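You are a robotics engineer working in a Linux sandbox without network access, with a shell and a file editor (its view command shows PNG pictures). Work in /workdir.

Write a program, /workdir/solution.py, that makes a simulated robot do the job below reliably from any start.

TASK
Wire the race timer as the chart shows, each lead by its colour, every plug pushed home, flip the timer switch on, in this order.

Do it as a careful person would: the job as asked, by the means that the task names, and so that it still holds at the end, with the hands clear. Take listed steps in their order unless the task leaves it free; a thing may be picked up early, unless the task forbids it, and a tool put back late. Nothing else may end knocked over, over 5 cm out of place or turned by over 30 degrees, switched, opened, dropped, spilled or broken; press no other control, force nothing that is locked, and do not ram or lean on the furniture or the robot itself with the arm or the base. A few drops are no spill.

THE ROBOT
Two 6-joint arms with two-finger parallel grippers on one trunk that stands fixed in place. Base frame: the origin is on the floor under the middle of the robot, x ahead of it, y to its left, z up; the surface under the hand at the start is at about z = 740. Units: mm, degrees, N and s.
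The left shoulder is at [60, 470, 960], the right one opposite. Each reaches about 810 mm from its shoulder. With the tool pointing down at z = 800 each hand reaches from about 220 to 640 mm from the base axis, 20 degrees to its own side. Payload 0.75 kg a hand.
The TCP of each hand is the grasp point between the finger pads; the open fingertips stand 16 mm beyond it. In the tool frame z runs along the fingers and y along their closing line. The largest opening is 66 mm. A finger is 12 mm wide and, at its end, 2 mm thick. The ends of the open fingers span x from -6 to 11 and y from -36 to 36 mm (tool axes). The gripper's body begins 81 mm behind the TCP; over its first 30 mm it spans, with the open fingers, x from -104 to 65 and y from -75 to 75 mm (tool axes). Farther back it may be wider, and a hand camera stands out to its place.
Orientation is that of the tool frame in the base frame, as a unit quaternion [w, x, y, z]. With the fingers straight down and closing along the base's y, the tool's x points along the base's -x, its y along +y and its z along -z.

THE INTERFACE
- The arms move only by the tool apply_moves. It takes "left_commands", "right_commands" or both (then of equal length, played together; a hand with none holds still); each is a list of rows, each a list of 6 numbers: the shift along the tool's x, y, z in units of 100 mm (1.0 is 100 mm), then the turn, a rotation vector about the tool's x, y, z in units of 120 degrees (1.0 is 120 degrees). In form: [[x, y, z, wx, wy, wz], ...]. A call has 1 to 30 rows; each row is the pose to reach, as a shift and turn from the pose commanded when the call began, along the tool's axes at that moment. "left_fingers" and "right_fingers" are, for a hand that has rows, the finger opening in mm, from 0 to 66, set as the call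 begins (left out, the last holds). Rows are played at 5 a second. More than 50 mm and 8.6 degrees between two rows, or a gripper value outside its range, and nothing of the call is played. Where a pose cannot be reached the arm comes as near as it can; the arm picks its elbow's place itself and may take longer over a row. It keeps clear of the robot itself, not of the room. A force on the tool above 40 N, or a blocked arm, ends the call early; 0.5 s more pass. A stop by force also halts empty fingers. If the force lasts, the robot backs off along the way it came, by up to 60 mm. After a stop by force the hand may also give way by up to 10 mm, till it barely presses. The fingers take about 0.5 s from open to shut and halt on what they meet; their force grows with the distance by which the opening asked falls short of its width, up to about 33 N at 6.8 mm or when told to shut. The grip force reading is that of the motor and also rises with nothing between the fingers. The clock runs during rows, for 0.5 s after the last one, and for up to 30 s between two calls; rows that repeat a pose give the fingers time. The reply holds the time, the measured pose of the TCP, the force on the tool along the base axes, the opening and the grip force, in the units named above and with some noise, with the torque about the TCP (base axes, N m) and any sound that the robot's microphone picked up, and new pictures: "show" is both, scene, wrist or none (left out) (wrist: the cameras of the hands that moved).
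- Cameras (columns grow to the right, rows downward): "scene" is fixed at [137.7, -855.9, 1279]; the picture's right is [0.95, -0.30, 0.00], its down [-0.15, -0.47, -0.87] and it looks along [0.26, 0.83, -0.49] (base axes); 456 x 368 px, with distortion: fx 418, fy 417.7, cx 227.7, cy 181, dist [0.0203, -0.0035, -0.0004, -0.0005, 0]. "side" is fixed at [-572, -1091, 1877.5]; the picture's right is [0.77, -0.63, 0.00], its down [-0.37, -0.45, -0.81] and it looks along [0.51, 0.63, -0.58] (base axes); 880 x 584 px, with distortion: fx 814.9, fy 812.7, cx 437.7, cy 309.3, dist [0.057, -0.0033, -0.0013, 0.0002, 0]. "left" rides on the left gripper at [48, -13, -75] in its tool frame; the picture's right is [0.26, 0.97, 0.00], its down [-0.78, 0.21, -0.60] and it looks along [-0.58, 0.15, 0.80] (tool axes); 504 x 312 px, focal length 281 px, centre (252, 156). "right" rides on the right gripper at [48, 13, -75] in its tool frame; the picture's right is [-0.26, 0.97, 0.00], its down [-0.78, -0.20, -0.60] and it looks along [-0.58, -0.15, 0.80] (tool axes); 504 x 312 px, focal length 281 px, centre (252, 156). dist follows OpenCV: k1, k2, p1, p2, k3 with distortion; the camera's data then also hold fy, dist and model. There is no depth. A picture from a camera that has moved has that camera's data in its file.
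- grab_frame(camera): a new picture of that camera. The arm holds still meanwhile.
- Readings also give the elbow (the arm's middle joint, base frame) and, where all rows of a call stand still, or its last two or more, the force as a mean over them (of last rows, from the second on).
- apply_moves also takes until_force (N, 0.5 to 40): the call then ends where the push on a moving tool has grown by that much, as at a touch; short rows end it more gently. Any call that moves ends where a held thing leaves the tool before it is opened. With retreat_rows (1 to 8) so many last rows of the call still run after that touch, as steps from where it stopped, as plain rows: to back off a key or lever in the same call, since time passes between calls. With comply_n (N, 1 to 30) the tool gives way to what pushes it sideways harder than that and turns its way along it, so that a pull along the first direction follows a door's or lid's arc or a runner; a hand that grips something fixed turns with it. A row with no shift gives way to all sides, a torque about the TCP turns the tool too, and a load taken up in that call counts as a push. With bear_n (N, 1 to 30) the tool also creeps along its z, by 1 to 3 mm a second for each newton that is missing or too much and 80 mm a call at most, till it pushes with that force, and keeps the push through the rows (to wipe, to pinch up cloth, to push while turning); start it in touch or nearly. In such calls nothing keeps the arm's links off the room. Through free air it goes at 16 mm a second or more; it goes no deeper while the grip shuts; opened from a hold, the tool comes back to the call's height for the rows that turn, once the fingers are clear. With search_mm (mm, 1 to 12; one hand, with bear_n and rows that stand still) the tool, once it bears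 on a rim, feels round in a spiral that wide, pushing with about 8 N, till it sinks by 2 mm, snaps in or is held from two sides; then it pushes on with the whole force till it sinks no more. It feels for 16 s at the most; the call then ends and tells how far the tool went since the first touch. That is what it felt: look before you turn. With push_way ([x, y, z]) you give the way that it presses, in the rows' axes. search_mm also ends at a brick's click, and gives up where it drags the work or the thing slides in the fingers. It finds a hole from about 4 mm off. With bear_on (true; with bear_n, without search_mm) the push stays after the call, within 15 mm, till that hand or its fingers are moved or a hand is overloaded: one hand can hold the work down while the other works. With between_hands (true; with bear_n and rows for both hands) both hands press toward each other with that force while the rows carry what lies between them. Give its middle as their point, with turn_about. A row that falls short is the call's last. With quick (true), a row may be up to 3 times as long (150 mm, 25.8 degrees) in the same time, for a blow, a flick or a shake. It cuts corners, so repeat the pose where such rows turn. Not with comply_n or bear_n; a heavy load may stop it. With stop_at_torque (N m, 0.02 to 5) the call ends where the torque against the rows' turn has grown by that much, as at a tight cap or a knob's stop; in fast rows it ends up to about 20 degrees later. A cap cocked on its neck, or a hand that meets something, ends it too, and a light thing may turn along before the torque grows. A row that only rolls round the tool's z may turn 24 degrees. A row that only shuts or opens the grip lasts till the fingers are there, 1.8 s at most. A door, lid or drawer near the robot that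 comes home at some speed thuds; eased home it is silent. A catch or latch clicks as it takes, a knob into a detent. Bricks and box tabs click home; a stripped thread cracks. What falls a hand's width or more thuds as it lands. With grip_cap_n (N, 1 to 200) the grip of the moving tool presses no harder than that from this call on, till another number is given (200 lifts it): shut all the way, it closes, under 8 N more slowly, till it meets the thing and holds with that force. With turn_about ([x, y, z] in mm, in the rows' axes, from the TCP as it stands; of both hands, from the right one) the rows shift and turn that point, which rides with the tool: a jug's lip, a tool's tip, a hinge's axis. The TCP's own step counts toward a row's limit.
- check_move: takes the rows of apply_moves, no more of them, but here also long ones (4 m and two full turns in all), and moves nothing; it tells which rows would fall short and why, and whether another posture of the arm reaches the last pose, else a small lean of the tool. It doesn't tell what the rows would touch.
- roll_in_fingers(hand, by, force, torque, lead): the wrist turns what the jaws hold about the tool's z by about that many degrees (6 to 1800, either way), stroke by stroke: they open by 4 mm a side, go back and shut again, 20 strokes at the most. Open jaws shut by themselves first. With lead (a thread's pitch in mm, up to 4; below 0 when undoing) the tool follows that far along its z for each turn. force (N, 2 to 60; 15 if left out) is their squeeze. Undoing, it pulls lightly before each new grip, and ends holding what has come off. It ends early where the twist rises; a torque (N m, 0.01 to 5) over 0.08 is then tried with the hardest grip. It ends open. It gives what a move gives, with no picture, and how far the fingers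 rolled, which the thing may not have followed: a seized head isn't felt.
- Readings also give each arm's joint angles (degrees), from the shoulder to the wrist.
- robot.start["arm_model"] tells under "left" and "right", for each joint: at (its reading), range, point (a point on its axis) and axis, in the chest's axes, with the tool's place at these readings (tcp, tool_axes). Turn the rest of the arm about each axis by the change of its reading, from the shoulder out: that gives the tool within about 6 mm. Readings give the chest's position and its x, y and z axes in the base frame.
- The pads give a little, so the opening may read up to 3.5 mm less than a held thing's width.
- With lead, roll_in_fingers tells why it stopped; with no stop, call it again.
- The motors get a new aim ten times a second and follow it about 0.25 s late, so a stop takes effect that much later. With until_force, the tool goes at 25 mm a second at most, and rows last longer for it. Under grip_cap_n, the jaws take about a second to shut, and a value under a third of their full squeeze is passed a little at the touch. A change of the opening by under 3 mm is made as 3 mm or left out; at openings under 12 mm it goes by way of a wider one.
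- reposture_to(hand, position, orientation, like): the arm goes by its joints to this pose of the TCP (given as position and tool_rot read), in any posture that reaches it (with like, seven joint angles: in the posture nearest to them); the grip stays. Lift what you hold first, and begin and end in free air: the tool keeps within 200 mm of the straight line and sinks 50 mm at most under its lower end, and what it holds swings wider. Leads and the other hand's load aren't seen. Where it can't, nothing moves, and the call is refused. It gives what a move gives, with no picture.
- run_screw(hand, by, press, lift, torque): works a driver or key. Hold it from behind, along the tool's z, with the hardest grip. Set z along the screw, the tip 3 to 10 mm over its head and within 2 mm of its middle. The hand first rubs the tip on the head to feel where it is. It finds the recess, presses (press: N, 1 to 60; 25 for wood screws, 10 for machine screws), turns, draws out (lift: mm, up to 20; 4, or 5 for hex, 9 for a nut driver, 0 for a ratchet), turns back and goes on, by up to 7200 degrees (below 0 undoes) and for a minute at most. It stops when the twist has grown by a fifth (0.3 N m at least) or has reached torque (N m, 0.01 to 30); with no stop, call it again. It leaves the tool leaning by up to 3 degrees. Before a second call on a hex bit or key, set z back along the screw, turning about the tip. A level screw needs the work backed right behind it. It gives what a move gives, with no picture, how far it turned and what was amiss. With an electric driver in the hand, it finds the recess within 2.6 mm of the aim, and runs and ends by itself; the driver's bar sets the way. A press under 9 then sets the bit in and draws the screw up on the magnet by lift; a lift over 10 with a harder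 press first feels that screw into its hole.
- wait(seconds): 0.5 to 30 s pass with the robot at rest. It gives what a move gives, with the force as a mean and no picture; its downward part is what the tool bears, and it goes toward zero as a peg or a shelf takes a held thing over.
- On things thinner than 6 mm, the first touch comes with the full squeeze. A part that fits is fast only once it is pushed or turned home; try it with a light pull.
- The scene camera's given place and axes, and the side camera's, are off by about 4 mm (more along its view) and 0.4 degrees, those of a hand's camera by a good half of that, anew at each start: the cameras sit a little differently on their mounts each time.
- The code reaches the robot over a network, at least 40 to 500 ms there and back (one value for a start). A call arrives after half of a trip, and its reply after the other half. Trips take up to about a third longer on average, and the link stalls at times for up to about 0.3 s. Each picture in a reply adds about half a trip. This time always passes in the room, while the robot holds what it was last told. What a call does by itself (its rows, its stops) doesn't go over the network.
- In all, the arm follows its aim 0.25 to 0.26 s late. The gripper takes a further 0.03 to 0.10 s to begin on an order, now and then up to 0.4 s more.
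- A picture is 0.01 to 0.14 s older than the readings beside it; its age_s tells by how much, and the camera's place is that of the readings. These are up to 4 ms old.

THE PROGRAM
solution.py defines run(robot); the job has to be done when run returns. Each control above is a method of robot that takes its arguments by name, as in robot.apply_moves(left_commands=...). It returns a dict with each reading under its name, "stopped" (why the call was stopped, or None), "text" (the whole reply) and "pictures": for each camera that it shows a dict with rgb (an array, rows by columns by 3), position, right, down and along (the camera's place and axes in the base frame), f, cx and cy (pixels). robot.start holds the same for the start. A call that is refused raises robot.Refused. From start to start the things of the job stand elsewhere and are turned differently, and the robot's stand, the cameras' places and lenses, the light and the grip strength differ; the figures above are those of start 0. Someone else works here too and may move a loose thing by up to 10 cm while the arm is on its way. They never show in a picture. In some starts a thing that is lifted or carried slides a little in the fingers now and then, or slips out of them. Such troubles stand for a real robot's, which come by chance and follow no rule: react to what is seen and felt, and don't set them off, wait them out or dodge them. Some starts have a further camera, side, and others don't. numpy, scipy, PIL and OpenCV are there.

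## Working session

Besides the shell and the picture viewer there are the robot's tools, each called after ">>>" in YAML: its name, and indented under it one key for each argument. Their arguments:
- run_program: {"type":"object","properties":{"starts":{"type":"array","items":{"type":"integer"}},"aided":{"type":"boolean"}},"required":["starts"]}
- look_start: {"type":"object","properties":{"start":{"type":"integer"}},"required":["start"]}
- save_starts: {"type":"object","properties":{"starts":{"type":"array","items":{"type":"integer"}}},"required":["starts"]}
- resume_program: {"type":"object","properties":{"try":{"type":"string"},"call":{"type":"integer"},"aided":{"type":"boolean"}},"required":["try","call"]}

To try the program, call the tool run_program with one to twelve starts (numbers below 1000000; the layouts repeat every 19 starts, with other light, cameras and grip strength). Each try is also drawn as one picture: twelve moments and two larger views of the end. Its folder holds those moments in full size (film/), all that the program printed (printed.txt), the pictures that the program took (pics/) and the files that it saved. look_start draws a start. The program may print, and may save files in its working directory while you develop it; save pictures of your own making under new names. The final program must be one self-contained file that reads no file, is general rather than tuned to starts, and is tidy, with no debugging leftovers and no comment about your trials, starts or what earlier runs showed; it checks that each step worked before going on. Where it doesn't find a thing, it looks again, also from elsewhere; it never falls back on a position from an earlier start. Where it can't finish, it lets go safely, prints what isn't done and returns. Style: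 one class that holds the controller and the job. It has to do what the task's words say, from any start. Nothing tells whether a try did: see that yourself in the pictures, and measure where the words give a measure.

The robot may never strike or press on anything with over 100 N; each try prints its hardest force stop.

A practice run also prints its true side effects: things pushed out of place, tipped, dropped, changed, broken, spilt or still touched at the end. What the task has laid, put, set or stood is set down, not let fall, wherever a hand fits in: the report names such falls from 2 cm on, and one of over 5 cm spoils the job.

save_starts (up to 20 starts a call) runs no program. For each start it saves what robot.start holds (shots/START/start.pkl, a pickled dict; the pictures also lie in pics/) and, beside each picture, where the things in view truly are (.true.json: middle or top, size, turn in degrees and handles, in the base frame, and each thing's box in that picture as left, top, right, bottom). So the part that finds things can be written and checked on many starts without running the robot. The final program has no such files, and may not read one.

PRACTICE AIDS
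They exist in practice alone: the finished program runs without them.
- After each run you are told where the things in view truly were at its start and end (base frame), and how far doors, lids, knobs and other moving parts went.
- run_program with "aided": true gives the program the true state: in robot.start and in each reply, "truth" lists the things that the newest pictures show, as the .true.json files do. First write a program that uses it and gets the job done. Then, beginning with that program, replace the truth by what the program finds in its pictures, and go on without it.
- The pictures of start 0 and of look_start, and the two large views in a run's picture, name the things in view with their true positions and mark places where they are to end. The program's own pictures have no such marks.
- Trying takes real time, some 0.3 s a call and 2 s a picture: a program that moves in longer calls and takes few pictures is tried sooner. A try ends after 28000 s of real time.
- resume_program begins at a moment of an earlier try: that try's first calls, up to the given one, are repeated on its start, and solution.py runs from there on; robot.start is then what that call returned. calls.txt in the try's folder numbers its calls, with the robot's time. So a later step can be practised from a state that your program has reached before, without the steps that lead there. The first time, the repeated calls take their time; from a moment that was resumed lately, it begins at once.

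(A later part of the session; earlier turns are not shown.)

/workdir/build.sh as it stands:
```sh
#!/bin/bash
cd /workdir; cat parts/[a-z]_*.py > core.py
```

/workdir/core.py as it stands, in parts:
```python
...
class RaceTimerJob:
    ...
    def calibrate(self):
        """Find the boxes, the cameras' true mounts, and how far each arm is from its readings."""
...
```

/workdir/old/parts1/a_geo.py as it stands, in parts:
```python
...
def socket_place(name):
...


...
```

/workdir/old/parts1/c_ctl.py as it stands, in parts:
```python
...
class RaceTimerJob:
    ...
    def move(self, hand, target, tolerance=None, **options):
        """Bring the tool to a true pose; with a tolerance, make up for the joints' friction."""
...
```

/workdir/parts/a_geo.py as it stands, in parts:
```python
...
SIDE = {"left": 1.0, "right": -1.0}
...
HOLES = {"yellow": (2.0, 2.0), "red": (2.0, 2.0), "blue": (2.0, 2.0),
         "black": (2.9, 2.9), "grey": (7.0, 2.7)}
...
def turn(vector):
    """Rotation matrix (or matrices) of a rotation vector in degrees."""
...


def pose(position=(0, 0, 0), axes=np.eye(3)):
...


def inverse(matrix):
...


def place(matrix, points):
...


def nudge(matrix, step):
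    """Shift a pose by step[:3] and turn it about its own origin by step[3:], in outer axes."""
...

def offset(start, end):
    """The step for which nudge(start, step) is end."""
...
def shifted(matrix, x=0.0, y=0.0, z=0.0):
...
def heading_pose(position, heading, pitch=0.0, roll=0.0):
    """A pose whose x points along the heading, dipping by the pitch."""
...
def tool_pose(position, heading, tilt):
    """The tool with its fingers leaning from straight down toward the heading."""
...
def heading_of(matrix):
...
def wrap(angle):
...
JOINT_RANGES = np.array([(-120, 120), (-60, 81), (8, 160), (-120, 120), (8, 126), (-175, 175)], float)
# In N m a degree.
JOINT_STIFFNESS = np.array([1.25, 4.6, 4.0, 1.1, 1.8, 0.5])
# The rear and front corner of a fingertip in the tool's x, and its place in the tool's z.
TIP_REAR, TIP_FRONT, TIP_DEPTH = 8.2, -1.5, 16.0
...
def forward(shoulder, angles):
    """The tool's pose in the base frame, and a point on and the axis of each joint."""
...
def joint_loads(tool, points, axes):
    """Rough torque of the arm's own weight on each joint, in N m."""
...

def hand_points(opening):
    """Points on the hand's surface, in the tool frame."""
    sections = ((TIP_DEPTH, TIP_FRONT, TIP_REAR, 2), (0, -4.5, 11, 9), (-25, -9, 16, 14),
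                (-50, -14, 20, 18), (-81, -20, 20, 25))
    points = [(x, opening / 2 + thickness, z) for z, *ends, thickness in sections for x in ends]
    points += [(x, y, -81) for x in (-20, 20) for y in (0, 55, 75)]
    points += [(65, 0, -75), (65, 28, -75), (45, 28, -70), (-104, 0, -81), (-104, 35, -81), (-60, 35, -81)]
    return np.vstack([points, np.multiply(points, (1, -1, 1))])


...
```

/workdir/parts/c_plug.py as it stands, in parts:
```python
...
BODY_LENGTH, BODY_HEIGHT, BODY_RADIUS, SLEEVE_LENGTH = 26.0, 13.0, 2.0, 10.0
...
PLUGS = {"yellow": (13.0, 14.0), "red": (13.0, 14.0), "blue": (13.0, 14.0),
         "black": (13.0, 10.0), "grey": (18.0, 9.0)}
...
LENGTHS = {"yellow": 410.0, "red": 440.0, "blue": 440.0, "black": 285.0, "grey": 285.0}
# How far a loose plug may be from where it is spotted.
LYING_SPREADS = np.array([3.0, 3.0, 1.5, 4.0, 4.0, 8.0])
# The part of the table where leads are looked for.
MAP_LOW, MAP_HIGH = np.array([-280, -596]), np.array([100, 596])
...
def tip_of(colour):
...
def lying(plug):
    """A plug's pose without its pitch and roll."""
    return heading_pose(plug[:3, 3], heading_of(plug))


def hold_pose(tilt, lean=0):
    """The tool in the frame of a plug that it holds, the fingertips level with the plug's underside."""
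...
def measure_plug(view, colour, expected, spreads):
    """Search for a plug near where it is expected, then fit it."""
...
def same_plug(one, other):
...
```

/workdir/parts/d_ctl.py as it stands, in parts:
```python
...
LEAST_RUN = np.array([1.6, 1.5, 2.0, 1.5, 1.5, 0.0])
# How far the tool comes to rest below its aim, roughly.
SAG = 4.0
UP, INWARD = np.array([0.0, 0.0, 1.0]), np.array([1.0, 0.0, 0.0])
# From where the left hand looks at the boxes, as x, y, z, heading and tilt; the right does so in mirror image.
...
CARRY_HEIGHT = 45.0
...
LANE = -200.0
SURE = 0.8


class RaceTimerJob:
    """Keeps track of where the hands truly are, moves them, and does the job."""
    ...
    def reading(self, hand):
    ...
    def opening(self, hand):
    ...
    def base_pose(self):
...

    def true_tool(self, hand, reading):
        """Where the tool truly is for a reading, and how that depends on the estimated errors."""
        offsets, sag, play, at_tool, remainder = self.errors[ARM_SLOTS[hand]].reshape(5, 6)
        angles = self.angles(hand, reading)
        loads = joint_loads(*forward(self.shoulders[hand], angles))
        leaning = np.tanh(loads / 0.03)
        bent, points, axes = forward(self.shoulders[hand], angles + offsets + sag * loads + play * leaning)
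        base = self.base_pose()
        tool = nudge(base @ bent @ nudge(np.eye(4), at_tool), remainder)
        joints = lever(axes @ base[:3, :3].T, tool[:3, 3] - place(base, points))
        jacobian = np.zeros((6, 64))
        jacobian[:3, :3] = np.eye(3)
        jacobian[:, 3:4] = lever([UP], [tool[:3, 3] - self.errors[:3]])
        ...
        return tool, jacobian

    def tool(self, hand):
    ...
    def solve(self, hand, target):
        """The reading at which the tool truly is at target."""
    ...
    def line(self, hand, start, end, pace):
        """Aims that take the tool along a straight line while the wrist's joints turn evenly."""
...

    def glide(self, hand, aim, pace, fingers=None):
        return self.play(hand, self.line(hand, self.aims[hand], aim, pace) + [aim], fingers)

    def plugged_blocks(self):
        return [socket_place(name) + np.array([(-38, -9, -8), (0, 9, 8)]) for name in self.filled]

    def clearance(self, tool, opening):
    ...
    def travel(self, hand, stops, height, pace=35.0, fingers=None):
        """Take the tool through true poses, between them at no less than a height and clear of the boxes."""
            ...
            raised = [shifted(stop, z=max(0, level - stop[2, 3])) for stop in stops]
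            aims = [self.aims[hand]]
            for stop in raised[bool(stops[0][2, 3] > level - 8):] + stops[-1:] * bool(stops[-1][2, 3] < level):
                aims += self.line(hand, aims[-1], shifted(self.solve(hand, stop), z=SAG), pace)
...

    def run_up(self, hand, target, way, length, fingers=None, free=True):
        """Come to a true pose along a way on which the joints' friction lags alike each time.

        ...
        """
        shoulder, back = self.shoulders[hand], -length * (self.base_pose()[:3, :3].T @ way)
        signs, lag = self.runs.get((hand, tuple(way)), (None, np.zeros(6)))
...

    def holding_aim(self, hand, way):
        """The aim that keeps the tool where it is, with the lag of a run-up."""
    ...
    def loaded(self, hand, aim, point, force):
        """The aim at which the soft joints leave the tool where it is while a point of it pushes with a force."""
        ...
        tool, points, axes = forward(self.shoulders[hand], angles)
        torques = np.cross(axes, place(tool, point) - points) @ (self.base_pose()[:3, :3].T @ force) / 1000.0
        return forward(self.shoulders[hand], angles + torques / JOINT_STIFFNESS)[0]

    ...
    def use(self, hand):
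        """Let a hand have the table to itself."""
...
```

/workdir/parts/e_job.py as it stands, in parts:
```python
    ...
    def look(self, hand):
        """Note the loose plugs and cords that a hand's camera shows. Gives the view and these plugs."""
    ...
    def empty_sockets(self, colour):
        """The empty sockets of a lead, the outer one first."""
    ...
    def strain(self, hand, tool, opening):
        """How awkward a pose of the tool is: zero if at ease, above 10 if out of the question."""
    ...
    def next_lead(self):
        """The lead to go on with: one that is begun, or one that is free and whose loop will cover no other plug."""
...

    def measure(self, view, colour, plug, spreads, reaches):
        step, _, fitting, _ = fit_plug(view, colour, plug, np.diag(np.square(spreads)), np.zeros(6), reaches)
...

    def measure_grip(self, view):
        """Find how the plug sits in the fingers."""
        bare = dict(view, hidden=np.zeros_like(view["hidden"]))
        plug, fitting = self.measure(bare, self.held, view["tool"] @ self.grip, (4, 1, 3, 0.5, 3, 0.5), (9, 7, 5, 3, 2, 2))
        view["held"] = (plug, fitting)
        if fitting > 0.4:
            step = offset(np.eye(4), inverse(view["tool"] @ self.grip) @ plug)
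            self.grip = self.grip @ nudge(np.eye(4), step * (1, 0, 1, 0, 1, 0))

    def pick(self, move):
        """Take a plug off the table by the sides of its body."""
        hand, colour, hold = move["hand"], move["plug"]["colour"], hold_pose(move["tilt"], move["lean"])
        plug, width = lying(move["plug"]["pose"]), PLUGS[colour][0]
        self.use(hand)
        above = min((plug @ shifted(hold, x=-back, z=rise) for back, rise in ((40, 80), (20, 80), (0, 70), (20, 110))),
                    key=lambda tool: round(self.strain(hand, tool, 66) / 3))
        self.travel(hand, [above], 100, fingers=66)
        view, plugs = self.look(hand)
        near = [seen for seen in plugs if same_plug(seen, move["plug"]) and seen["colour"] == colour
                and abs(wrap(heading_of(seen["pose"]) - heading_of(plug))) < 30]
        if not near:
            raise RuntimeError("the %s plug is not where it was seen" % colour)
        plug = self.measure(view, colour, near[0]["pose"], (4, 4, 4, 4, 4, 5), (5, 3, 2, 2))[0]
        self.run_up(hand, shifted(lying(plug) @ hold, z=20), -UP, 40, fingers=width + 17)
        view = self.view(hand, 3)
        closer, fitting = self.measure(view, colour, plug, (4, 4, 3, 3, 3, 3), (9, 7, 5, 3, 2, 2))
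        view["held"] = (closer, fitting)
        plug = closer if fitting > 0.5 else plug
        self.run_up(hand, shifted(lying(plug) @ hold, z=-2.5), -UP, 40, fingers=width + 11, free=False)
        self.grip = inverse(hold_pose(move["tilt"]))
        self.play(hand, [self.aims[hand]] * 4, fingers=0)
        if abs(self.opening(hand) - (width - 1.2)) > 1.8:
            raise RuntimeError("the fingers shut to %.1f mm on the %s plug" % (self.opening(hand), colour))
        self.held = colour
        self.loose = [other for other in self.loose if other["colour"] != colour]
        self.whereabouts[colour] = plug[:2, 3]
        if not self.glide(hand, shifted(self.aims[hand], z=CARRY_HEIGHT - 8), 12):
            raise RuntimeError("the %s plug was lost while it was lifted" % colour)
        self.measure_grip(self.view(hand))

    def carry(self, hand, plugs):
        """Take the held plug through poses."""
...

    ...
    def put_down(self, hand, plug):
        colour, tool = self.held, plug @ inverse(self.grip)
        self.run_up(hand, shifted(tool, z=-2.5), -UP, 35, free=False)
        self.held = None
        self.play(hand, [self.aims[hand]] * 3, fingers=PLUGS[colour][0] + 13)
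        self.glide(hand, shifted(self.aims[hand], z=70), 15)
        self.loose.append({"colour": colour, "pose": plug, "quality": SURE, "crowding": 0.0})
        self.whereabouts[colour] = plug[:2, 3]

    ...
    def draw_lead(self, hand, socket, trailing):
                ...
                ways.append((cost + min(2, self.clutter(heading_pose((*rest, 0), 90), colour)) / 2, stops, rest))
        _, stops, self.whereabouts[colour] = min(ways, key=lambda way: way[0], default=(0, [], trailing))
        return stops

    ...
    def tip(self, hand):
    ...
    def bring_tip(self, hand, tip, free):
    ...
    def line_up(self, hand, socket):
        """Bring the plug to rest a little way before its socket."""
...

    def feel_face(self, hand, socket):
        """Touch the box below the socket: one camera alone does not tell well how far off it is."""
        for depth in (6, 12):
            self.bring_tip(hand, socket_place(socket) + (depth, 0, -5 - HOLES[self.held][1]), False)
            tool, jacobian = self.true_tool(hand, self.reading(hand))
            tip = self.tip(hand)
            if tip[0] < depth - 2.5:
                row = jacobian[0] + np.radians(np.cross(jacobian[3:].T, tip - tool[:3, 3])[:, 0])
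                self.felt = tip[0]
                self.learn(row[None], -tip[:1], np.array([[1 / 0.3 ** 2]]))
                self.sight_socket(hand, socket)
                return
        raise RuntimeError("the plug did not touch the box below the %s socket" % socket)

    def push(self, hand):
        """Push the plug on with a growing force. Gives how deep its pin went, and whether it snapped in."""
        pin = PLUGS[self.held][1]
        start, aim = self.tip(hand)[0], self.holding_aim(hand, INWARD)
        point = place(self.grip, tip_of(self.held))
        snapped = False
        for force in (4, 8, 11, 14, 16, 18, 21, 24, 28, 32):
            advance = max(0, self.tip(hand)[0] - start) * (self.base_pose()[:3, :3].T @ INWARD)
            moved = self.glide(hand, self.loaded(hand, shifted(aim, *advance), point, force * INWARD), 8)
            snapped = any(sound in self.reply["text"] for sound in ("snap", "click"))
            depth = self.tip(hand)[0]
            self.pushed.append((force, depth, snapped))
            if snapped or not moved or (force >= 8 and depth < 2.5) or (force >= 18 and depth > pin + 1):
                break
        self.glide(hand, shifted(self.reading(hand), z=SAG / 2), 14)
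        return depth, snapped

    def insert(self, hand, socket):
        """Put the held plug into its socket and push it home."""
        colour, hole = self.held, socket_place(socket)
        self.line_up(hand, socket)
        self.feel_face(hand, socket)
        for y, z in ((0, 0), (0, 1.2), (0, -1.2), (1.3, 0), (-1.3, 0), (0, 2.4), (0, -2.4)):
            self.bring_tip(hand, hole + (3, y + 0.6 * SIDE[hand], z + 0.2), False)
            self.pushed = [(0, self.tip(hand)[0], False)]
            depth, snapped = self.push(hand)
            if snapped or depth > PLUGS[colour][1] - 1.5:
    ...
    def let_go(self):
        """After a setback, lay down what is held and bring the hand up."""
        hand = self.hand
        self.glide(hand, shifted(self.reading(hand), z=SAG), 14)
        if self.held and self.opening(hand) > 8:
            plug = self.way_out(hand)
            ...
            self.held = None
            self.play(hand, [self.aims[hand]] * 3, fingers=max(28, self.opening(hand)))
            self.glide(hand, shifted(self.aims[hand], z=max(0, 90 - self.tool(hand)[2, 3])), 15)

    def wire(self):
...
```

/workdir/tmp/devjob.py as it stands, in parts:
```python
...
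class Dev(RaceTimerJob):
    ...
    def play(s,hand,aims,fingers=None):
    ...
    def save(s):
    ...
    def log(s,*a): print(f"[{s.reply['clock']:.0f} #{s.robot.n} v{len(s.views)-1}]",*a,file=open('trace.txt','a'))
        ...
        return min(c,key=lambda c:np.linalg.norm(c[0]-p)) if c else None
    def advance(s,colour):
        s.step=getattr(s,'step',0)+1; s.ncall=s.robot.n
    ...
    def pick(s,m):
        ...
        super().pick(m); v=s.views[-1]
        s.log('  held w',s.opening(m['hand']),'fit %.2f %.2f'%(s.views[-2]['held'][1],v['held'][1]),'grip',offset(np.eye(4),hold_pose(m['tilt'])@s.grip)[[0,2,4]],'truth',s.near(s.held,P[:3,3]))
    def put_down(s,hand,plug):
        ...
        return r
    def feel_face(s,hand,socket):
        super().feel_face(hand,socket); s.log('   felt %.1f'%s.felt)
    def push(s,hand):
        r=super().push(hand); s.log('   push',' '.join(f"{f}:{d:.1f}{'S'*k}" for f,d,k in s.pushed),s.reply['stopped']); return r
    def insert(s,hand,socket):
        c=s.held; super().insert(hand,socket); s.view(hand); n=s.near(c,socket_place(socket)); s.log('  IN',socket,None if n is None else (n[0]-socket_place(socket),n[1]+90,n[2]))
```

```bash
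cd /workdir; python - <<'E'
p='parts/a_geo.py'; s=open(p).read()
s=s.replace('''# In N m a degree.
JOINT_STIFFNESS = np.array([1.25, 4.6, 4.0, 1.1, 1.8, 0.5])
''','''# The joints' stiffness in N m a degree, and how many degrees their friction lets them trail.
JOINT_STIFFNESS = np.array([1.18, 4.8, 4.9, 1.0, 2.3, 0.5])
JOINT_LAG = np.array([0.25, 0.5, 0.6, 0.4, 0.4, 0.4])
''')
s=s.replace('''def hand_points(''','''def lag_band(shoulder, angles):
    """The least and most that the joints' aims lead them by; the upper arm trails more when it lifts."""
    least = -JOINT_LAG
    least[1] = min(least[1], 0.19 * (3 - joint_loads(*forward(shoulder, angles))[1]))
    return least, JOINT_LAG


def hand_points(''')
open(p,'w').write(s)

p='parts/d_ctl.py'; s=open(p).read()
s=s.replace('''# How far the tool comes to rest below its aim, roughly.
SAG = 4.0
''','')
a=s.index('    def glide('); b=s.index('    def plugged_blocks')
s=s[:a]+'''    def follow(self, hand, readings, fingers=None):
        """Take the tool through readings, leading each joint by what its friction makes it trail."""
        shoulder, before, aims = self.shoulders[hand], self.angles(hand), []
        lag = self.angles(hand, self.aims[hand]) - before
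        for angles in [self.angles(hand, reading) for reading in readings]:
            lag = np.clip(lag + 1.5 * (angles - before), *lag_band(shoulder, angles))
            aims.append(forward(shoulder, angles + lag)[0])
            before = angles
        if not self.play(hand, aims + aims[-1:], fingers):
            raise RuntimeError("the %s arm was stopped on its way" % hand)

    def shift(self, hand, step, pace=12.0):
        """Move the tool straight by a step."""
        end = shifted(self.reading(hand), *self.in_base(step))
        self.follow(hand, self.line(hand, self.reading(hand), end, pace))

    def relax(self, hand):
        """Stay, but stop pressing on anything."""
        angles = self.angles(hand)
        self.play(hand, [forward(self.shoulders[hand], angles + np.mean(lag_band(self.shoulders[hand], angles), 0))[0]] * 2)

    def set_fingers(self, hand, opening):
        return self.play(hand, [self.aims[hand]] * 3, opening)

'''+s[b:]
a=s.index('            aims = [self.aims[hand]]\n'); b=s.index('    def run_up(')
s=s[:a]+'''            path = [self.reading(hand)]
            for stop in raised[bool(stops[0][2, 3] > level - 8):] + stops[-1:] * bool(stops[-1][2, 3] < level):
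                path += self.line(hand, path[-1], self.solve(hand, stop), pace)
            if all(self.clearance(self.true_tool(hand, reading)[0], opening) > room for reading in path[2:]):
                break
        self.follow(hand, path[1:], fingers)

'''+s[b:]
s=s.replace("shoulder, back = self.shoulders[hand], -length * (self.base_pose()[:3, :3].T @ way)","shoulder, back = self.shoulders[hand], self.in_base(-length * way)")
s=s.replace("@ (self.base_pose()[:3, :3].T @ force) / 1000.0","@ self.in_base(force) / 1000.0")
s=s.replace('''    def true_tool(''','''    def in_base(self, vector):
        return self.base_pose()[:3, :3].T @ vector

    def true_tool(''')
open(p,'w').write(s)

p='parts/e_job.py'; s=open(p).read()
a=s.index('    def measure(self'); b=s.index('    def carry(')
s=s[:a]+'''    def measure_grip(self, view):
        """Find how the plug sits in the fingers. Gives whether it was seen there."""
        bare, expected = dict(view, hidden=np.zeros_like(view["hidden"])), view["tool"] @ self.grip
        plug, fitting = measure_plug(bare, self.held, expected, HELD_SPREADS)
        view["held"] = (plug, fitting)
        if fitting > 0.45:
            self.grip = self.grip @ nudge(np.eye(4), offset(np.eye(4), inverse(expected) @ plug) * (1, 0, 1, 0, 1, 0))
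        return fitting > 0.45

    def locate(self, hand, plug):
        """Look at a plug from close by, and give its pose."""
        stations = [lying(plug["pose"]) @ tool_pose((-back, 0, 85), 0, tilt)
                    for back, tilt in ((27, 0), (45, 10), (10, -10), (65, 20), (-10, -20))]
        self.travel(hand, [min(stations, key=lambda tool: round(self.strain(hand, tool, 66) / 3))], 100, fingers=66)
        view, plugs = self.look(hand)
        near = [seen["pose"] for seen in plugs if same_plug(seen, plug) and seen["colour"] == plug["colour"]
                and abs(wrap(heading_of(seen["pose"]) - heading_of(plug["pose"]))) < 40]
        found, fitting = measure_plug(view, plug["colour"], lying((near + [plug["pose"]])[0]), CLOSE_SPREADS)
        view["held"] = (found, fitting)
        if not near and fitting < 0.8:
            self.loose = [other for other in self.loose if other is not plug]
            raise RuntimeError("the %s plug is not where it was seen" % plug["colour"])
        return lying(found)

    def pick(self, move):
        """Take a plug off the table by the sides of its body."""
        hand, colour, hold = move["hand"], move["plug"]["colour"], hold_pose(move["tilt"], move["lean"])
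        width = PLUGS[colour][0]
        self.use(hand)
        plug = self.locate(hand, move["plug"])
        self.run_up(hand, shifted(plug @ hold, z=20), -UP, 40, fingers=width + 16)
        view = self.view(hand, 3)
        closer, fitting = measure_plug(view, colour, plug, CLOSE_SPREADS)
        view["held"] = (closer, fitting)
        if fitting < 0.45:
            raise RuntimeError("the %s plug is not under the fingers" % colour)
        plug, gap = lying(closer), 16 if move["plug"]["crowding"] < 0.5 else 11
        self.run_up(hand, shifted(plug @ hold, z=-3), -UP, 40, fingers=width + gap, free=False)
        self.relax(hand)
        rise = (self.tool(hand) - plug @ hold)[2, 3]
        if rise > 7:
            raise RuntimeError("the fingers came down on something at the %s plug" % colour)
        self.grip = inverse(shifted(hold_pose(move["tilt"]), z=max(0, rise)))
        if not self.set_fingers(hand, 0) or abs(self.opening(hand) - width) > 3:
            self.set_fingers(hand, 0)
        if abs(self.opening(hand) - (width - 1.2)) > 1.8:
            raise RuntimeError("the fingers shut to %.1f mm on the %s plug" % (self.opening(hand), colour))
        self.held = colour
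        self.loose = [other for other in self.loose if other["colour"] != colour]
        self.whereabouts[colour] = plug[:2, 3]
        self.shift(hand, (CARRY_HEIGHT - BODY_HEIGHT / 2) * UP)
        if not self.measure_grip(self.view(hand)):
            raise RuntimeError("the %s plug does not sit well in the fingers" % colour)

'''+s[b:]
s=s.replace('''        self.run_up(hand, shifted(tool, z=-2.5), -UP, 35, free=False)
        self.held = None
        self.play(hand, [self.aims[hand]] * 3, fingers=PLUGS[colour][0] + 13)
        self.glide(hand, shifted(self.aims[hand], z=70), 15)
''','''        self.run_up(hand, shifted(tool, z=-2), -UP, 35, free=False)
        self.relax(hand)
        self.held = None
        self.set_fingers(hand, PLUGS[colour][0] + 13)
        self.shift(hand, 60 * UP, 15)
''')
s=s.replace('''        _, stops, self.whereabouts[colour] = min(ways, key=lambda way: way[0], default=(0, [], trailing))
''','''        _, stops, rest = min(ways, key=lambda way: way[0], default=(0, [], trailing))
        self.whereabouts[colour] = self.trailing[colour] = rest
''')
a=s.index('    def feel_face('); b=s.index('    def advance(')
s=s[:a]+'''    def feel_face(self, hand, socket):
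        """Touch the box below the socket, as one camera does not tell well how far off it is.

        Gives where the tip is believed to be when it is truly at the socket's mouth.
        """
        hole = socket_place(socket)
        for depth in (6, 12):
            self.bring_tip(hand, hole + (depth, 0, -5 - HOLES[self.held][1]), False)
            felt, sight = self.tip(hand)[0], hole - (self.tool(hand) @ self.mounts[hand])[:3, 3]
            if felt < depth - 2.5:
                self.felt = felt
                self.shift(hand, -12 * INWARD)
                return hole + felt * sight / sight[0]
        raise RuntimeError("the plug did not touch the box below the %s socket" % socket)

    def push(self, hand, mouth):
        """Push the plug on with a growing force, rocking it about its tip. Gives whether it snapped in."""
        start, aim = self.tip(hand)[0], self.holding_aim(hand, INWARD)
        point, side = place(self.grip, tip_of(self.held)), np.zeros(3)
        for force, rock in PUSHES:
            level = shifted(aim, *self.in_base(max(0, self.tip(hand)[0] - start) * INWARD))
            pivot = pose(place(level, point))
            turns = rock * np.array([(0, math.sin(phase), math.cos(phase)) for phase in np.arange(9) * np.pi / 4])
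            rocked = [pivot @ pose(axes=turn(self.in_base(vector))) @ inverse(pivot) @ level for vector in turns] if rock else [level]
            moved = self.play(hand, [self.loaded(hand, row, point, force * INWARD + side) for row in rocked + [level] * 2])
            snapped, depth = "snap" in self.reply["text"], self.tip(hand)[0] - mouth[0]
            felt = self.base_pose()[:3, :3] @ self.reply[hand + "_force"]
            self.pushed.append((force, rock, depth, snapped, felt))
            if snapped or not moved or (force >= 11 and depth < 3.2):
                break
            side += 0.5 * felt * (0, 1, 1) * (depth > 3.2)
        self.relax(hand)
        return snapped

    def insert(self, hand, socket):
        """Put the held plug into its socket and push it home."""
        colour = self.held
        self.line_up(hand, socket)
        mouth = self.feel_face(hand, socket)
        for y, z in ((0, 0), (0, -1.5), (0, 1.5), (1.5, 0), (-1.5, 0), (0, -3), (0, 3)):
            self.line_up(hand, socket)
            self.bring_tip(hand, mouth + (3, y + 0.6 * SIDE[hand], z - 0.3), False)
            self.pushed = [(0, 0, self.tip(hand)[0] - mouth[0], False, np.zeros(3))]
            if self.push(hand, mouth):
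                self.held = None
                self.set_fingers(hand, PLUGS[colour][0] + 12)
                self.shift(hand, (-15, 0, 45))
                self.filled.add(socket)
                return
            self.shift(hand, -25 * INWARD, 8)
        raise RuntimeError("the %s plug did not go into the %s socket" % (colour, socket))

'''+s[b:]
s=s.replace("        self.glide(hand, shifted(self.reading(hand), z=SAG), 14)\n","        self.relax(hand)\n")
s=s.replace('''            self.play(hand, [self.aims[hand]] * 3, fingers=max(28, self.opening(hand)))
            self.glide(hand, shifted(self.aims[hand], z=max(0, 90 - self.tool(hand)[2, 3])), 15)
''','''            self.set_fingers(hand, max(28, self.opening(hand)))
            self.shift(hand, max(0, 90 - self.tool(hand)[2, 3]) * UP, 15)
''')
open(p,'w').write(s)

p='parts/c_plug.py'; s=open(p).read()
s=s.replace('''# How far a loose plug may be from where it is spotted.
LYING_SPREADS = np.array([3.0, 3.0, 1.5, 4.0, 4.0, 8.0])
''','''# How far a plug may be from where it is expected: when it is spotted, under the hand, and in the fingers.
LYING_SPREADS = np.array([3.0, 3.0, 1.0, 4.0, 4.0, 8.0])
CLOSE_SPREADS = np.array([4.0, 3.5, 0.3, 3.0, 3.0, 4.0])
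HELD_SPREADS = np.array([3.5, 0.5, 0.8, 0.5, 2.0, 0.5])
''')
s=s.replace('''    """A plug's pose without its pitch and roll."""
    return heading_pose(plug[:3, 3], heading_of(plug))''','''    """The pose of a plug that lies flat on the table."""
    return heading_pose((*plug[:2, 3], BODY_HEIGHT / 2), heading_of(plug))''')
open(p,'w').write(s)

p='parts/d_ctl.py'; s=open(p).read()
s=s.replace('''SURE = 0.8
''','''SURE = 0.8
# The stages of a push, as force in N and the degrees by which the plug is rocked meanwhile.
PUSHES = ((4, 0), (8, 0), (8, 2), (11, 2), (15, 0), (15, 2.5), (19, 0), (19, 2.5), (23, 0), (23, 2.5), (26, 0), (26, 2.5), (29, 0), (29, 2.5))
''')
open(p,'w').write(s)

p='tmp/devjob.py'; s=open(p).read()
a=s.index('    def feel_face'); b=s.index('    def insert')
s=s[:a]+'''    def feel_face(s,hand,socket):
        r=super().feel_face(hand,socket); s.log('   felt %.1f'%s.felt); return r
    def push(s,hand,mouth):
        r=super().push(hand,mouth); s.log('   push',' '.join(f"{f}{'r'*(k>0)}:{d:.1f}{'S'*sn}"+(f"({F[0]:.0f},{F[1]:.0f},{F[2]:.0f})" if f>14 and not k else '') for f,k,d,sn,F in s.pushed),'STOP'*bool(s.calls[-2][4]['stopped'])); return r
'''+s[b:]
open(p,'w').write(s)
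E
grep -n "glide\|SAG\|lying(" parts/*.py
```

```text
parts/c_plug.py:28:def lying(plug):
parts/e_job.py:77:        return {tilt: min((self.strain(hand, lying(plug) @ hold_pose(tilt, lean), 30) + 0.12 * abs(lean), lean)
parts/e_job.py:136:        stations = [lying(plug["pose"]) @ tool_pose((-back, 0, 85), 0, tilt)
parts/e_job.py:142:        found, fitting = measure_plug(view, plug["colour"], lying((near + [plug["pose"]])[0]), CLOSE_SPREADS)
parts/e_job.py:147:        return lying(found)
parts/e_job.py:161:        plug, gap = lying(closer), 16 if move["plug"]["crowding"] < 0.5 else 11
parts/e_job.py:189:        plug = lying(self.held_plug(hand))
```

```bash
cd /workdir; python - <<'E'
p='parts/e_job.py'; s=open(p).read()
s=s.replace('''    def measure_grip(self, view):
        """Find how the plug sits in the fingers. Gives whether it was seen there."""
        bare, expected = dict(view, hidden=np.zeros_like(view["hidden"])), view["tool"] @ self.grip
        plug, fitting = measure_plug(bare, self.held, expected, HELD_SPREADS)
        view["held"] = (plug, fitting)
        if fitting > 0.45:
            self.grip = self.grip @ nudge(np.eye(4), offset(np.eye(4), inverse(expected) @ plug) * (1, 0, 1, 0, 1, 0))
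''','''    def correct_grip(self, tool, plug):
        """Note how a plug sits in the fingers; these centre it and set its heading."""
        step = offset(np.eye(4), inverse(tool @ self.grip) @ plug)
        self.grip = self.grip @ nudge(np.eye(4), step * (1, 0, 1, 0, 1, 0))

    def measure_grip(self, view):
        """Find how the plug sits in the fingers. Gives whether it was seen there."""
        bare = dict(view, hidden=np.zeros_like(view["hidden"]))
        plug, fitting = measure_plug(bare, self.held, view["tool"] @ self.grip, HELD_SPREADS)
        view["held"] = (plug, fitting)
        if fitting > 0.45:
            self.correct_grip(view["tool"], plug)
''')
s=s.replace('''        self.grip = inverse(shifted(hold_pose(move["tilt"]), z=max(0, rise)))
''','''        self.grip = inverse(hold_pose(move["tilt"]))
        self.correct_grip(self.tool(hand), shifted(plug, z=min(0, rise)))
        self.rise = rise
''')
open(p,'w').write(s)
p='tmp/devjob.py'; s=open(p).read()
s=s.replace("""'fit %.2f %.2f'%(s.views[-2]['held'][1],v['held'][1]),""","""'fit %.2f %.2f %.2f'%(s.views[-3]['held'][1],s.views[-2]['held'][1],v['held'][1]),'rise %.1f Fz %.0f'%(s.rise,[c for c in s.calls if c[4][m['hand']+'_gripper_width']>20][-2][4][m['hand']+'_force'][2]),""")
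open(p,'w').write(s)
E
./build.sh; cat > solution.py <<'E'
import sys; sys.path.insert(0,'/workdir/tmp')
from devjob import *
def run(robot):
    j=Dev(robot)
    try:
        j.calibrate()
        for _ in range(5):
            j.lead='black' if j.empty_sockets('black') else j.next_lead()
            try: j.advance(j.lead)
            except RuntimeError as e: j.let_go()
    finally: j.save()
E
python -c "import core"
```

```text
(no output)
```

>>> run_program:
  starts: [0,3,21,5]
  aided: true

```text
start 0: the program ran to its end; ended at 304 s after 154 calls; force stops 0; side effects: none; picture: runs/017_start0/film.png
truly, at the start (base frame, mm): red lead middle [330.0, 180.0, 743.0]; red plug middle [296.0, 392.0, 746.0], turned 9.0 degrees; red plug middle [363.0, -31.0, 746.0], turned -171.0 degrees; black lead middle [333.0, -224.0, 743.0]; black plug middle [285.0, -96.0, 746.0], turned 20.0 degrees; black plug middle [381.0, -352.0, 746.0], turned -160.0 degrees; grey lead middle [387.0, 379.0, 743.0]; grey plug middle [346.0, 509.0, 746.0], turned 18.0 degrees; grey plug middle [428.0, 249.0, 746.0], turned -162.0 degrees; blue lead middle [413.0, -219.0, 743.0]; blue plug middle [422.0, -5.0, 746.0], turned -2.0 degrees; blue plug middle [405.0, -433.0, 746.0], turned 179.0 degrees; yellow lead middle [398.0, -71.0, 743.0]; yellow plug middle [409.0, 128.0, 746.0], turned -2.0 degrees; yellow plug middle [366.0, -265.0, 746.0], turned 164.0 degrees; timer switch middle [528.0, -12.0, 816.0], slid to 0.0 (shut 0.0, open 15.0)
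truly, at the end (base frame, mm): red lead middle [289.0, 89.0, 743.0]; red plug middle [297.0, 301.0, 746.0], turned -3.0 degrees; red plug middle [329.0, -120.0, 746.0], turned -155.0 degrees; black lead middle [394.0, 154.0, 768.0]; black plug middle [466.0, 210.0, 780.0], turned -90.0 degrees; black plug middle [466.0, 115.0, 779.0], turned -91.0 degrees; grey lead middle [341.0, -124.0, 759.0]; grey plug middle [319.0, -49.0, 747.0], turned -56.0 degrees; grey plug middle [465.0, -140.0, 779.0], turned -90.0 degrees; blue lead middle [414.0, -219.0, 743.0]; blue plug middle [422.0, -5.0, 746.0], turned -1.0 degrees; blue plug middle [405.0, -433.0, 746.0], turned 179.0 degrees; yellow lead middle [373.0, -48.0, 743.0]; yellow plug middle [410.0, 128.0, 746.0], turned 3.0 degrees; yellow plug middle [249.0, -77.0, 746.0], turned 50.0 degrees
truly, parts that move: timer switch slides from 0 (shut) to 15 (open) mm: 0 at the start, 0 to 0 on the way, 0 at the end

start 3: the program ran to its end; ended at 298 s after 137 calls; force stops 0; side effects: none; picture: runs/017_start3/film.png
truly, at the start (base frame, mm): red lead middle [321.0, 150.0, 743.0]; red plug middle [287.0, 360.0, 746.0], turned 5.0 degrees; red plug middle [363.0, -58.0, 746.0], turned -169.0 degrees; black lead middle [263.0, -133.0, 743.0]; black plug middle [248.0, 3.0, 746.0], turned 6.0 degrees; black plug middle [278.0, -269.0, 746.0], turned -174.0 degrees; grey lead middle [354.0, 353.0, 743.0]; grey plug middle [387.0, 484.0, 746.0], turned -16.0 degrees; grey plug middle [320.0, 221.0, 746.0], turned 164.0 degrees; blue lead middle [313.0, -215.0, 743.0]; blue plug middle [326.0, -1.0, 746.0], turned -3.0 degrees; blue plug middle [300.0, -428.0, 746.0], turned 177.0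 degrees; yellow lead middle [446.0, -89.0, 743.0]; yellow plug middle [442.0, 109.0, 746.0], turned 1.0 degrees; yellow plug middle [451.0, -288.0, 746.0], turned -179.0 degrees; timer switch middle [528.0, -12.0, 816.0], slid to 0.0 (shut 0.0, open 15.0)
truly, at the end (base frame, mm): red lead middle [319.0, 150.0, 743.0]; red plug middle [287.0, 360.0, 746.0], turned 5.0 degrees; red plug middle [363.0, -58.0, 746.0], turned -170.0 degrees; black lead middle [394.0, 154.0, 774.0]; black plug middle [467.0, 210.0, 780.0], turned -90.0 degrees; black plug middle [467.0, 115.0, 780.0], turned -90.0 degrees; grey lead middle [262.0, 42.0, 751.0]; grey plug middle [282.0, -30.0, 750.0], turned 49.0 degrees; grey plug middle [368.0, 78.0, 749.0], turned 87.0 degrees; blue lead middle [313.0, -215.0, 743.0]; blue plug middle [326.0, -1.0, 746.0], turned -3.0 degrees; blue plug middle [300.0, -428.0, 746.0], turned 177.0 degrees; yellow lead middle [446.0, -89.0, 743.0]; yellow plug middle [442.0, 109.0, 746.0], turned 1.0 degrees; yellow plug middle [451.0, -288.0, 746.0], turned -179.0 degrees; timer switch middle [528.0, -12.0, 816.0], slid to 0.0 (shut 0.0, open 15.0)
truly, parts that move: timer switch slides from 0 (shut) to 15 (open) mm: 0 at the start, 0 to 0 on the way, 0 at the end

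start 21: the program ran to its end; ended at 208 s after 118 calls; force stops 3, the hardest at 41 N; side effects: none; picture: runs/017_start21/film.png
truly, at the start (base frame, mm): red lead middle [349.0, 79.0, 743.0]; red plug middle [283.0, 283.0, 746.0], turned 18.0 degrees; red plug middle [414.0, -125.0, 746.0], turned -162.0 degrees; black lead middle [328.0, -317.0, 743.0]; black plug middle [350.0, -182.0, 746.0], turned -9.0 degrees; black plug middle [306.0, -452.0, 746.0], turned 171.0 degrees; grey lead middle [404.0, 224.0, 743.0]; grey plug middle [439.0, 356.0, 746.0], turned -10.0 degrees; grey plug middle [392.0, 87.0, 746.0], turned 170.0 degrees; blue lead middle [465.0, -308.0, 743.0]; blue plug middle [463.0, -94.0, 746.0], turned 1.0 degrees; blue plug middle [468.0, -522.0, 746.0], turned -179.0 degrees; yellow lead middle [433.0, -32.0, 743.0]; yellow plug middle [402.0, 165.0, 746.0], turned 9.0 degrees; yellow plug middle [464.0, -228.0, 746.0], turned -171.0 degrees; timer switch middle [578.0, -62.0, 816.0], slid to 0.0 (shut 0.0, open 15.0)
truly, at the end (base frame, mm): red lead middle [349.0, 79.0, 743.0]; red plug middle [283.0, 283.0, 746.0], turned 18.0 degrees; red plug middle [414.0, -125.0, 746.0], turned -162.0 degrees; black lead middle [382.0, 97.0, 746.0]; black plug middle [495.0, 158.0, 750.0], turned -86.0 degrees; black plug middle [323.0, -16.0, 746.0], turned 171.0 degrees; grey lead middle [404.0, 224.0, 743.0]; grey plug middle [439.0, 356.0, 746.0], turned -10.0 degrees; grey plug middle [391.0, 87.0, 746.0], turned 170.0 degrees; blue lead middle [465.0, -308.0, 743.0]; blue plug middle [463.0, -94.0, 746.0], turned 1.0 degrees; blue plug middle [468.0, -522.0, 746.0], turned -179.0 degrees; yellow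 lead middle [433.0, -32.0, 743.0]; yellow plug middle [402.0, 165.0, 746.0], turned 9.0 degrees; yellow plug middle [464.0, -228.0, 746.0], turned -171.0 degrees; timer switch middle [578.0, -62.0, 816.0], slid to 0.0 (shut 0.0, open 15.0)
truly, parts that move: timer switch slides from 0 (shut) to 15 (open) mm: 0 at the start, 0 to 0 on the way, 0 at the end
  #74 127.3 l aim-read [0. 0. 0.] true [-13.5 182.7  83.7] F [-5.5, 5.8, -0.4] w 29.1 ['stops so far: 1, the hardest at 40 N', 'stopped in row 15 (left hand): the force on the tool passed its limit at 40 N (the readings are from after the stop); the commanded pose is now the measured one']
  #94 163.6 l aim-read [0. 0. 0.] true [-71.2 146.7  43.8] F [1.8, -4.0, -0.3] w 12.0 ['stops so far: 2, the hardest at 40 N', 'stopped in row 11 (left hand): the force on the tool passed its limit at 40 N (the readings are from after the stop); the commanded pose is now the measured one']
  #112 198.1 l aim-read [0. 0. 0.] true [-71.  167.6  48.7] F [2.4, -2.6, -0.1] w 12.0 ['stops so far: 3, the hardest at 41 N', 'stopped in row 10 (left hand): the force on the tool passed its limit at 41 N (the readings are from after the stop); the commanded pose is now the measured one']

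start 5: the program ran to its end; ended at 933 s after 444 calls; force stops 0; side effects: none; picture: runs/017_start5/film.png
truly, at the start (base frame, mm): red lead middle [331.0, 268.0, 743.0]; red plug middle [305.0, 480.0, 746.0], turned 6.0 degrees; red plug middle [356.0, 56.0, 746.0], turned -174.0 degrees; black lead middle [240.0, -244.0, 743.0]; black plug middle [243.0, -107.0, 746.0], turned -1.0 degrees; black plug middle [238.0, -381.0, 746.0], turned 179.0 degrees; grey lead middle [333.0, 355.0, 745.0]; grey plug middle [356.0, 489.0, 746.0], turned -12.0 degrees; grey plug middle [316.0, 219.0, 747.0], turned 175.0 degrees; blue lead middle [391.0, -124.0, 744.0]; blue plug middle [400.0, 77.0, 746.0], turned 17.0 degrees; blue plug middle [351.0, -327.0, 746.0], turned 178.0 degrees; yellow lead middle [381.0, -60.0, 743.0]; yellow plug middle [363.0, 138.0, 746.0], turned 5.0 degrees; yellow plug middle [399.0, -258.0, 746.0], turned -176.0 degrees; timer switch middle [528.0, -12.0, 816.0], slid to 0.0 (shut 0.0, open 15.0)
truly, at the end (base frame, mm): red lead middle [316.0, 266.0, 743.0]; red plug middle [305.0, 480.0, 746.0], turned 7.0 degrees; red plug middle [321.0, 54.0, 746.0], turned -165.0 degrees; black lead middle [361.0, 170.0, 765.0]; black plug middle [466.0, 210.0, 780.0], turned -91.0 degrees; black plug middle [391.0, 112.0, 752.0], turned -99.0 degrees; grey lead middle [332.0, 355.0, 745.0]; grey plug middle [356.0, 489.0, 746.0], turned -12.0 degrees; grey plug middle [316.0, 219.0, 747.0], turned 175.0 degrees; blue lead middle [388.0, -122.0, 744.0]; blue plug middle [400.0, 81.0, 746.0], turned 13.0 degrees; blue plug middle [350.0, -327.0, 746.0], turned 178.0 degrees; yellow lead middle [363.0, -45.0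, 743.0]; yellow plug middle [326.0, 150.0, 746.0], turned 5.0 degrees; yellow plug middle [398.0, -240.0, 746.0], turned -172.0 degrees; timer switch middle [528.0, -12.0, 816.0], slid to 0.0 (shut 0.0, open 15.0)
truly, parts that move: timer switch slides from 0 (shut) to 15 (open) mm: 0 at the start, 0 to 0 on the way, 0 at the end
read [0. 0. 0.] true [-8.2 88.  49.1] F [2.0, -2.8, 0.0] w 11.8 ['stops so far: 3', 'stopped in row 3 (left hand): the arm was blocked (hand on something outside); the commanded pose is now the measured one']
  #181 387.1 l aim-read [0. 0. 0.] true [-8.  84.7 49.7] F [2.4, -2.4, 0.1] w 11.8 ['stops so far: 4', 'stopped in row 3 (left hand): the arm was blocked (hand on something outside); the commanded pose is now the measured one']
  #199 424.6 l aim-read [0. 0. 0.] true [-8.2 84.3 47.9] F [0.5, -0.5, 0.1] w 11.8 ['stops so far: 5', 'stopped in row 3 (left hand): the arm was blocked (hand on something outside); the commanded pose is now the measured one']
  #217 462.1 l aim-read [0. 0. 0.] true [-8.2 86.7 51.7] F [1.8, -2.4, 0.1] w 11.8 ['stops so far: 6', 'stopped in row 3 (left hand): the arm was blocked (hand on something outside); the commanded pose is now the measured one']
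  #253 534.8 l aim-read [0. 0. 0.] true [-10.9  79.8  36.2] F [1.8, -1.3, -0.9] w 11.8 ['stops so far: 7', 'stopped in row 5 (left hand): the arm was blocked (hand on something outside); the commanded pose is now the measured one']
  #269 568.2 l aim-read [0. 0. 0.] true [-9.1 80.4 39.7] F [1.0, -0.7, 0.7] w 11.8 ['stops so far: 8', 'stopped in row 3 (left hand): the arm was blocked (hand on something outside); the commanded pose is now the measured one']
  #283 598.0 l aim-read [0. 0. 0.] true [-8.3 79.3 46.5] F [0.9, -0.5, -0.2] w 11.8 ['stops so far: 9', 'stopped in row 3 (left hand): the arm was blocked (hand on something outside); the commanded pose is now the measured one']
  #301 635.8 l aim-read [0. 0. 0.] true [-8.1 78.9 45.6] F [1.1, -1.1, 0.2] w 11.8 ['stops so far: 10', 'stopped in row 3 (left hand): the arm was blocked (hand on something outside); the commanded pose is now the measured one']
  #319 673.5 l aim-read [0. 0. 0.] true [-8.3 81.2 42.9] F [1.2, -1.1, -0.5] w 11.8 ['stops so far: 11', 'stopped in row 3 (left hand): the arm was blocked (hand on something outside); the commanded pose is now the measured one']
  #338 712.5 l aim-read [0. 0. 0.] true [-7.9 82.7 41.5] F [0.7, -1.9, 0.7] w 11.8 ['stops so far: 12', 'stopped in row 4 (left hand): the arm was blocked (hand on something outside); the commanded pose is now the measured one']
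  #352 742.1 l aim-read [0. 0. 0.] true [-8.5 82.  47.4] F [0.6, -0.1, -0.3] w 11.8 ['stops so far: 13', 'stopped in row 3 (left hand): the arm was blocked (hand on something outside); the commanded pose is now the measured one']
```

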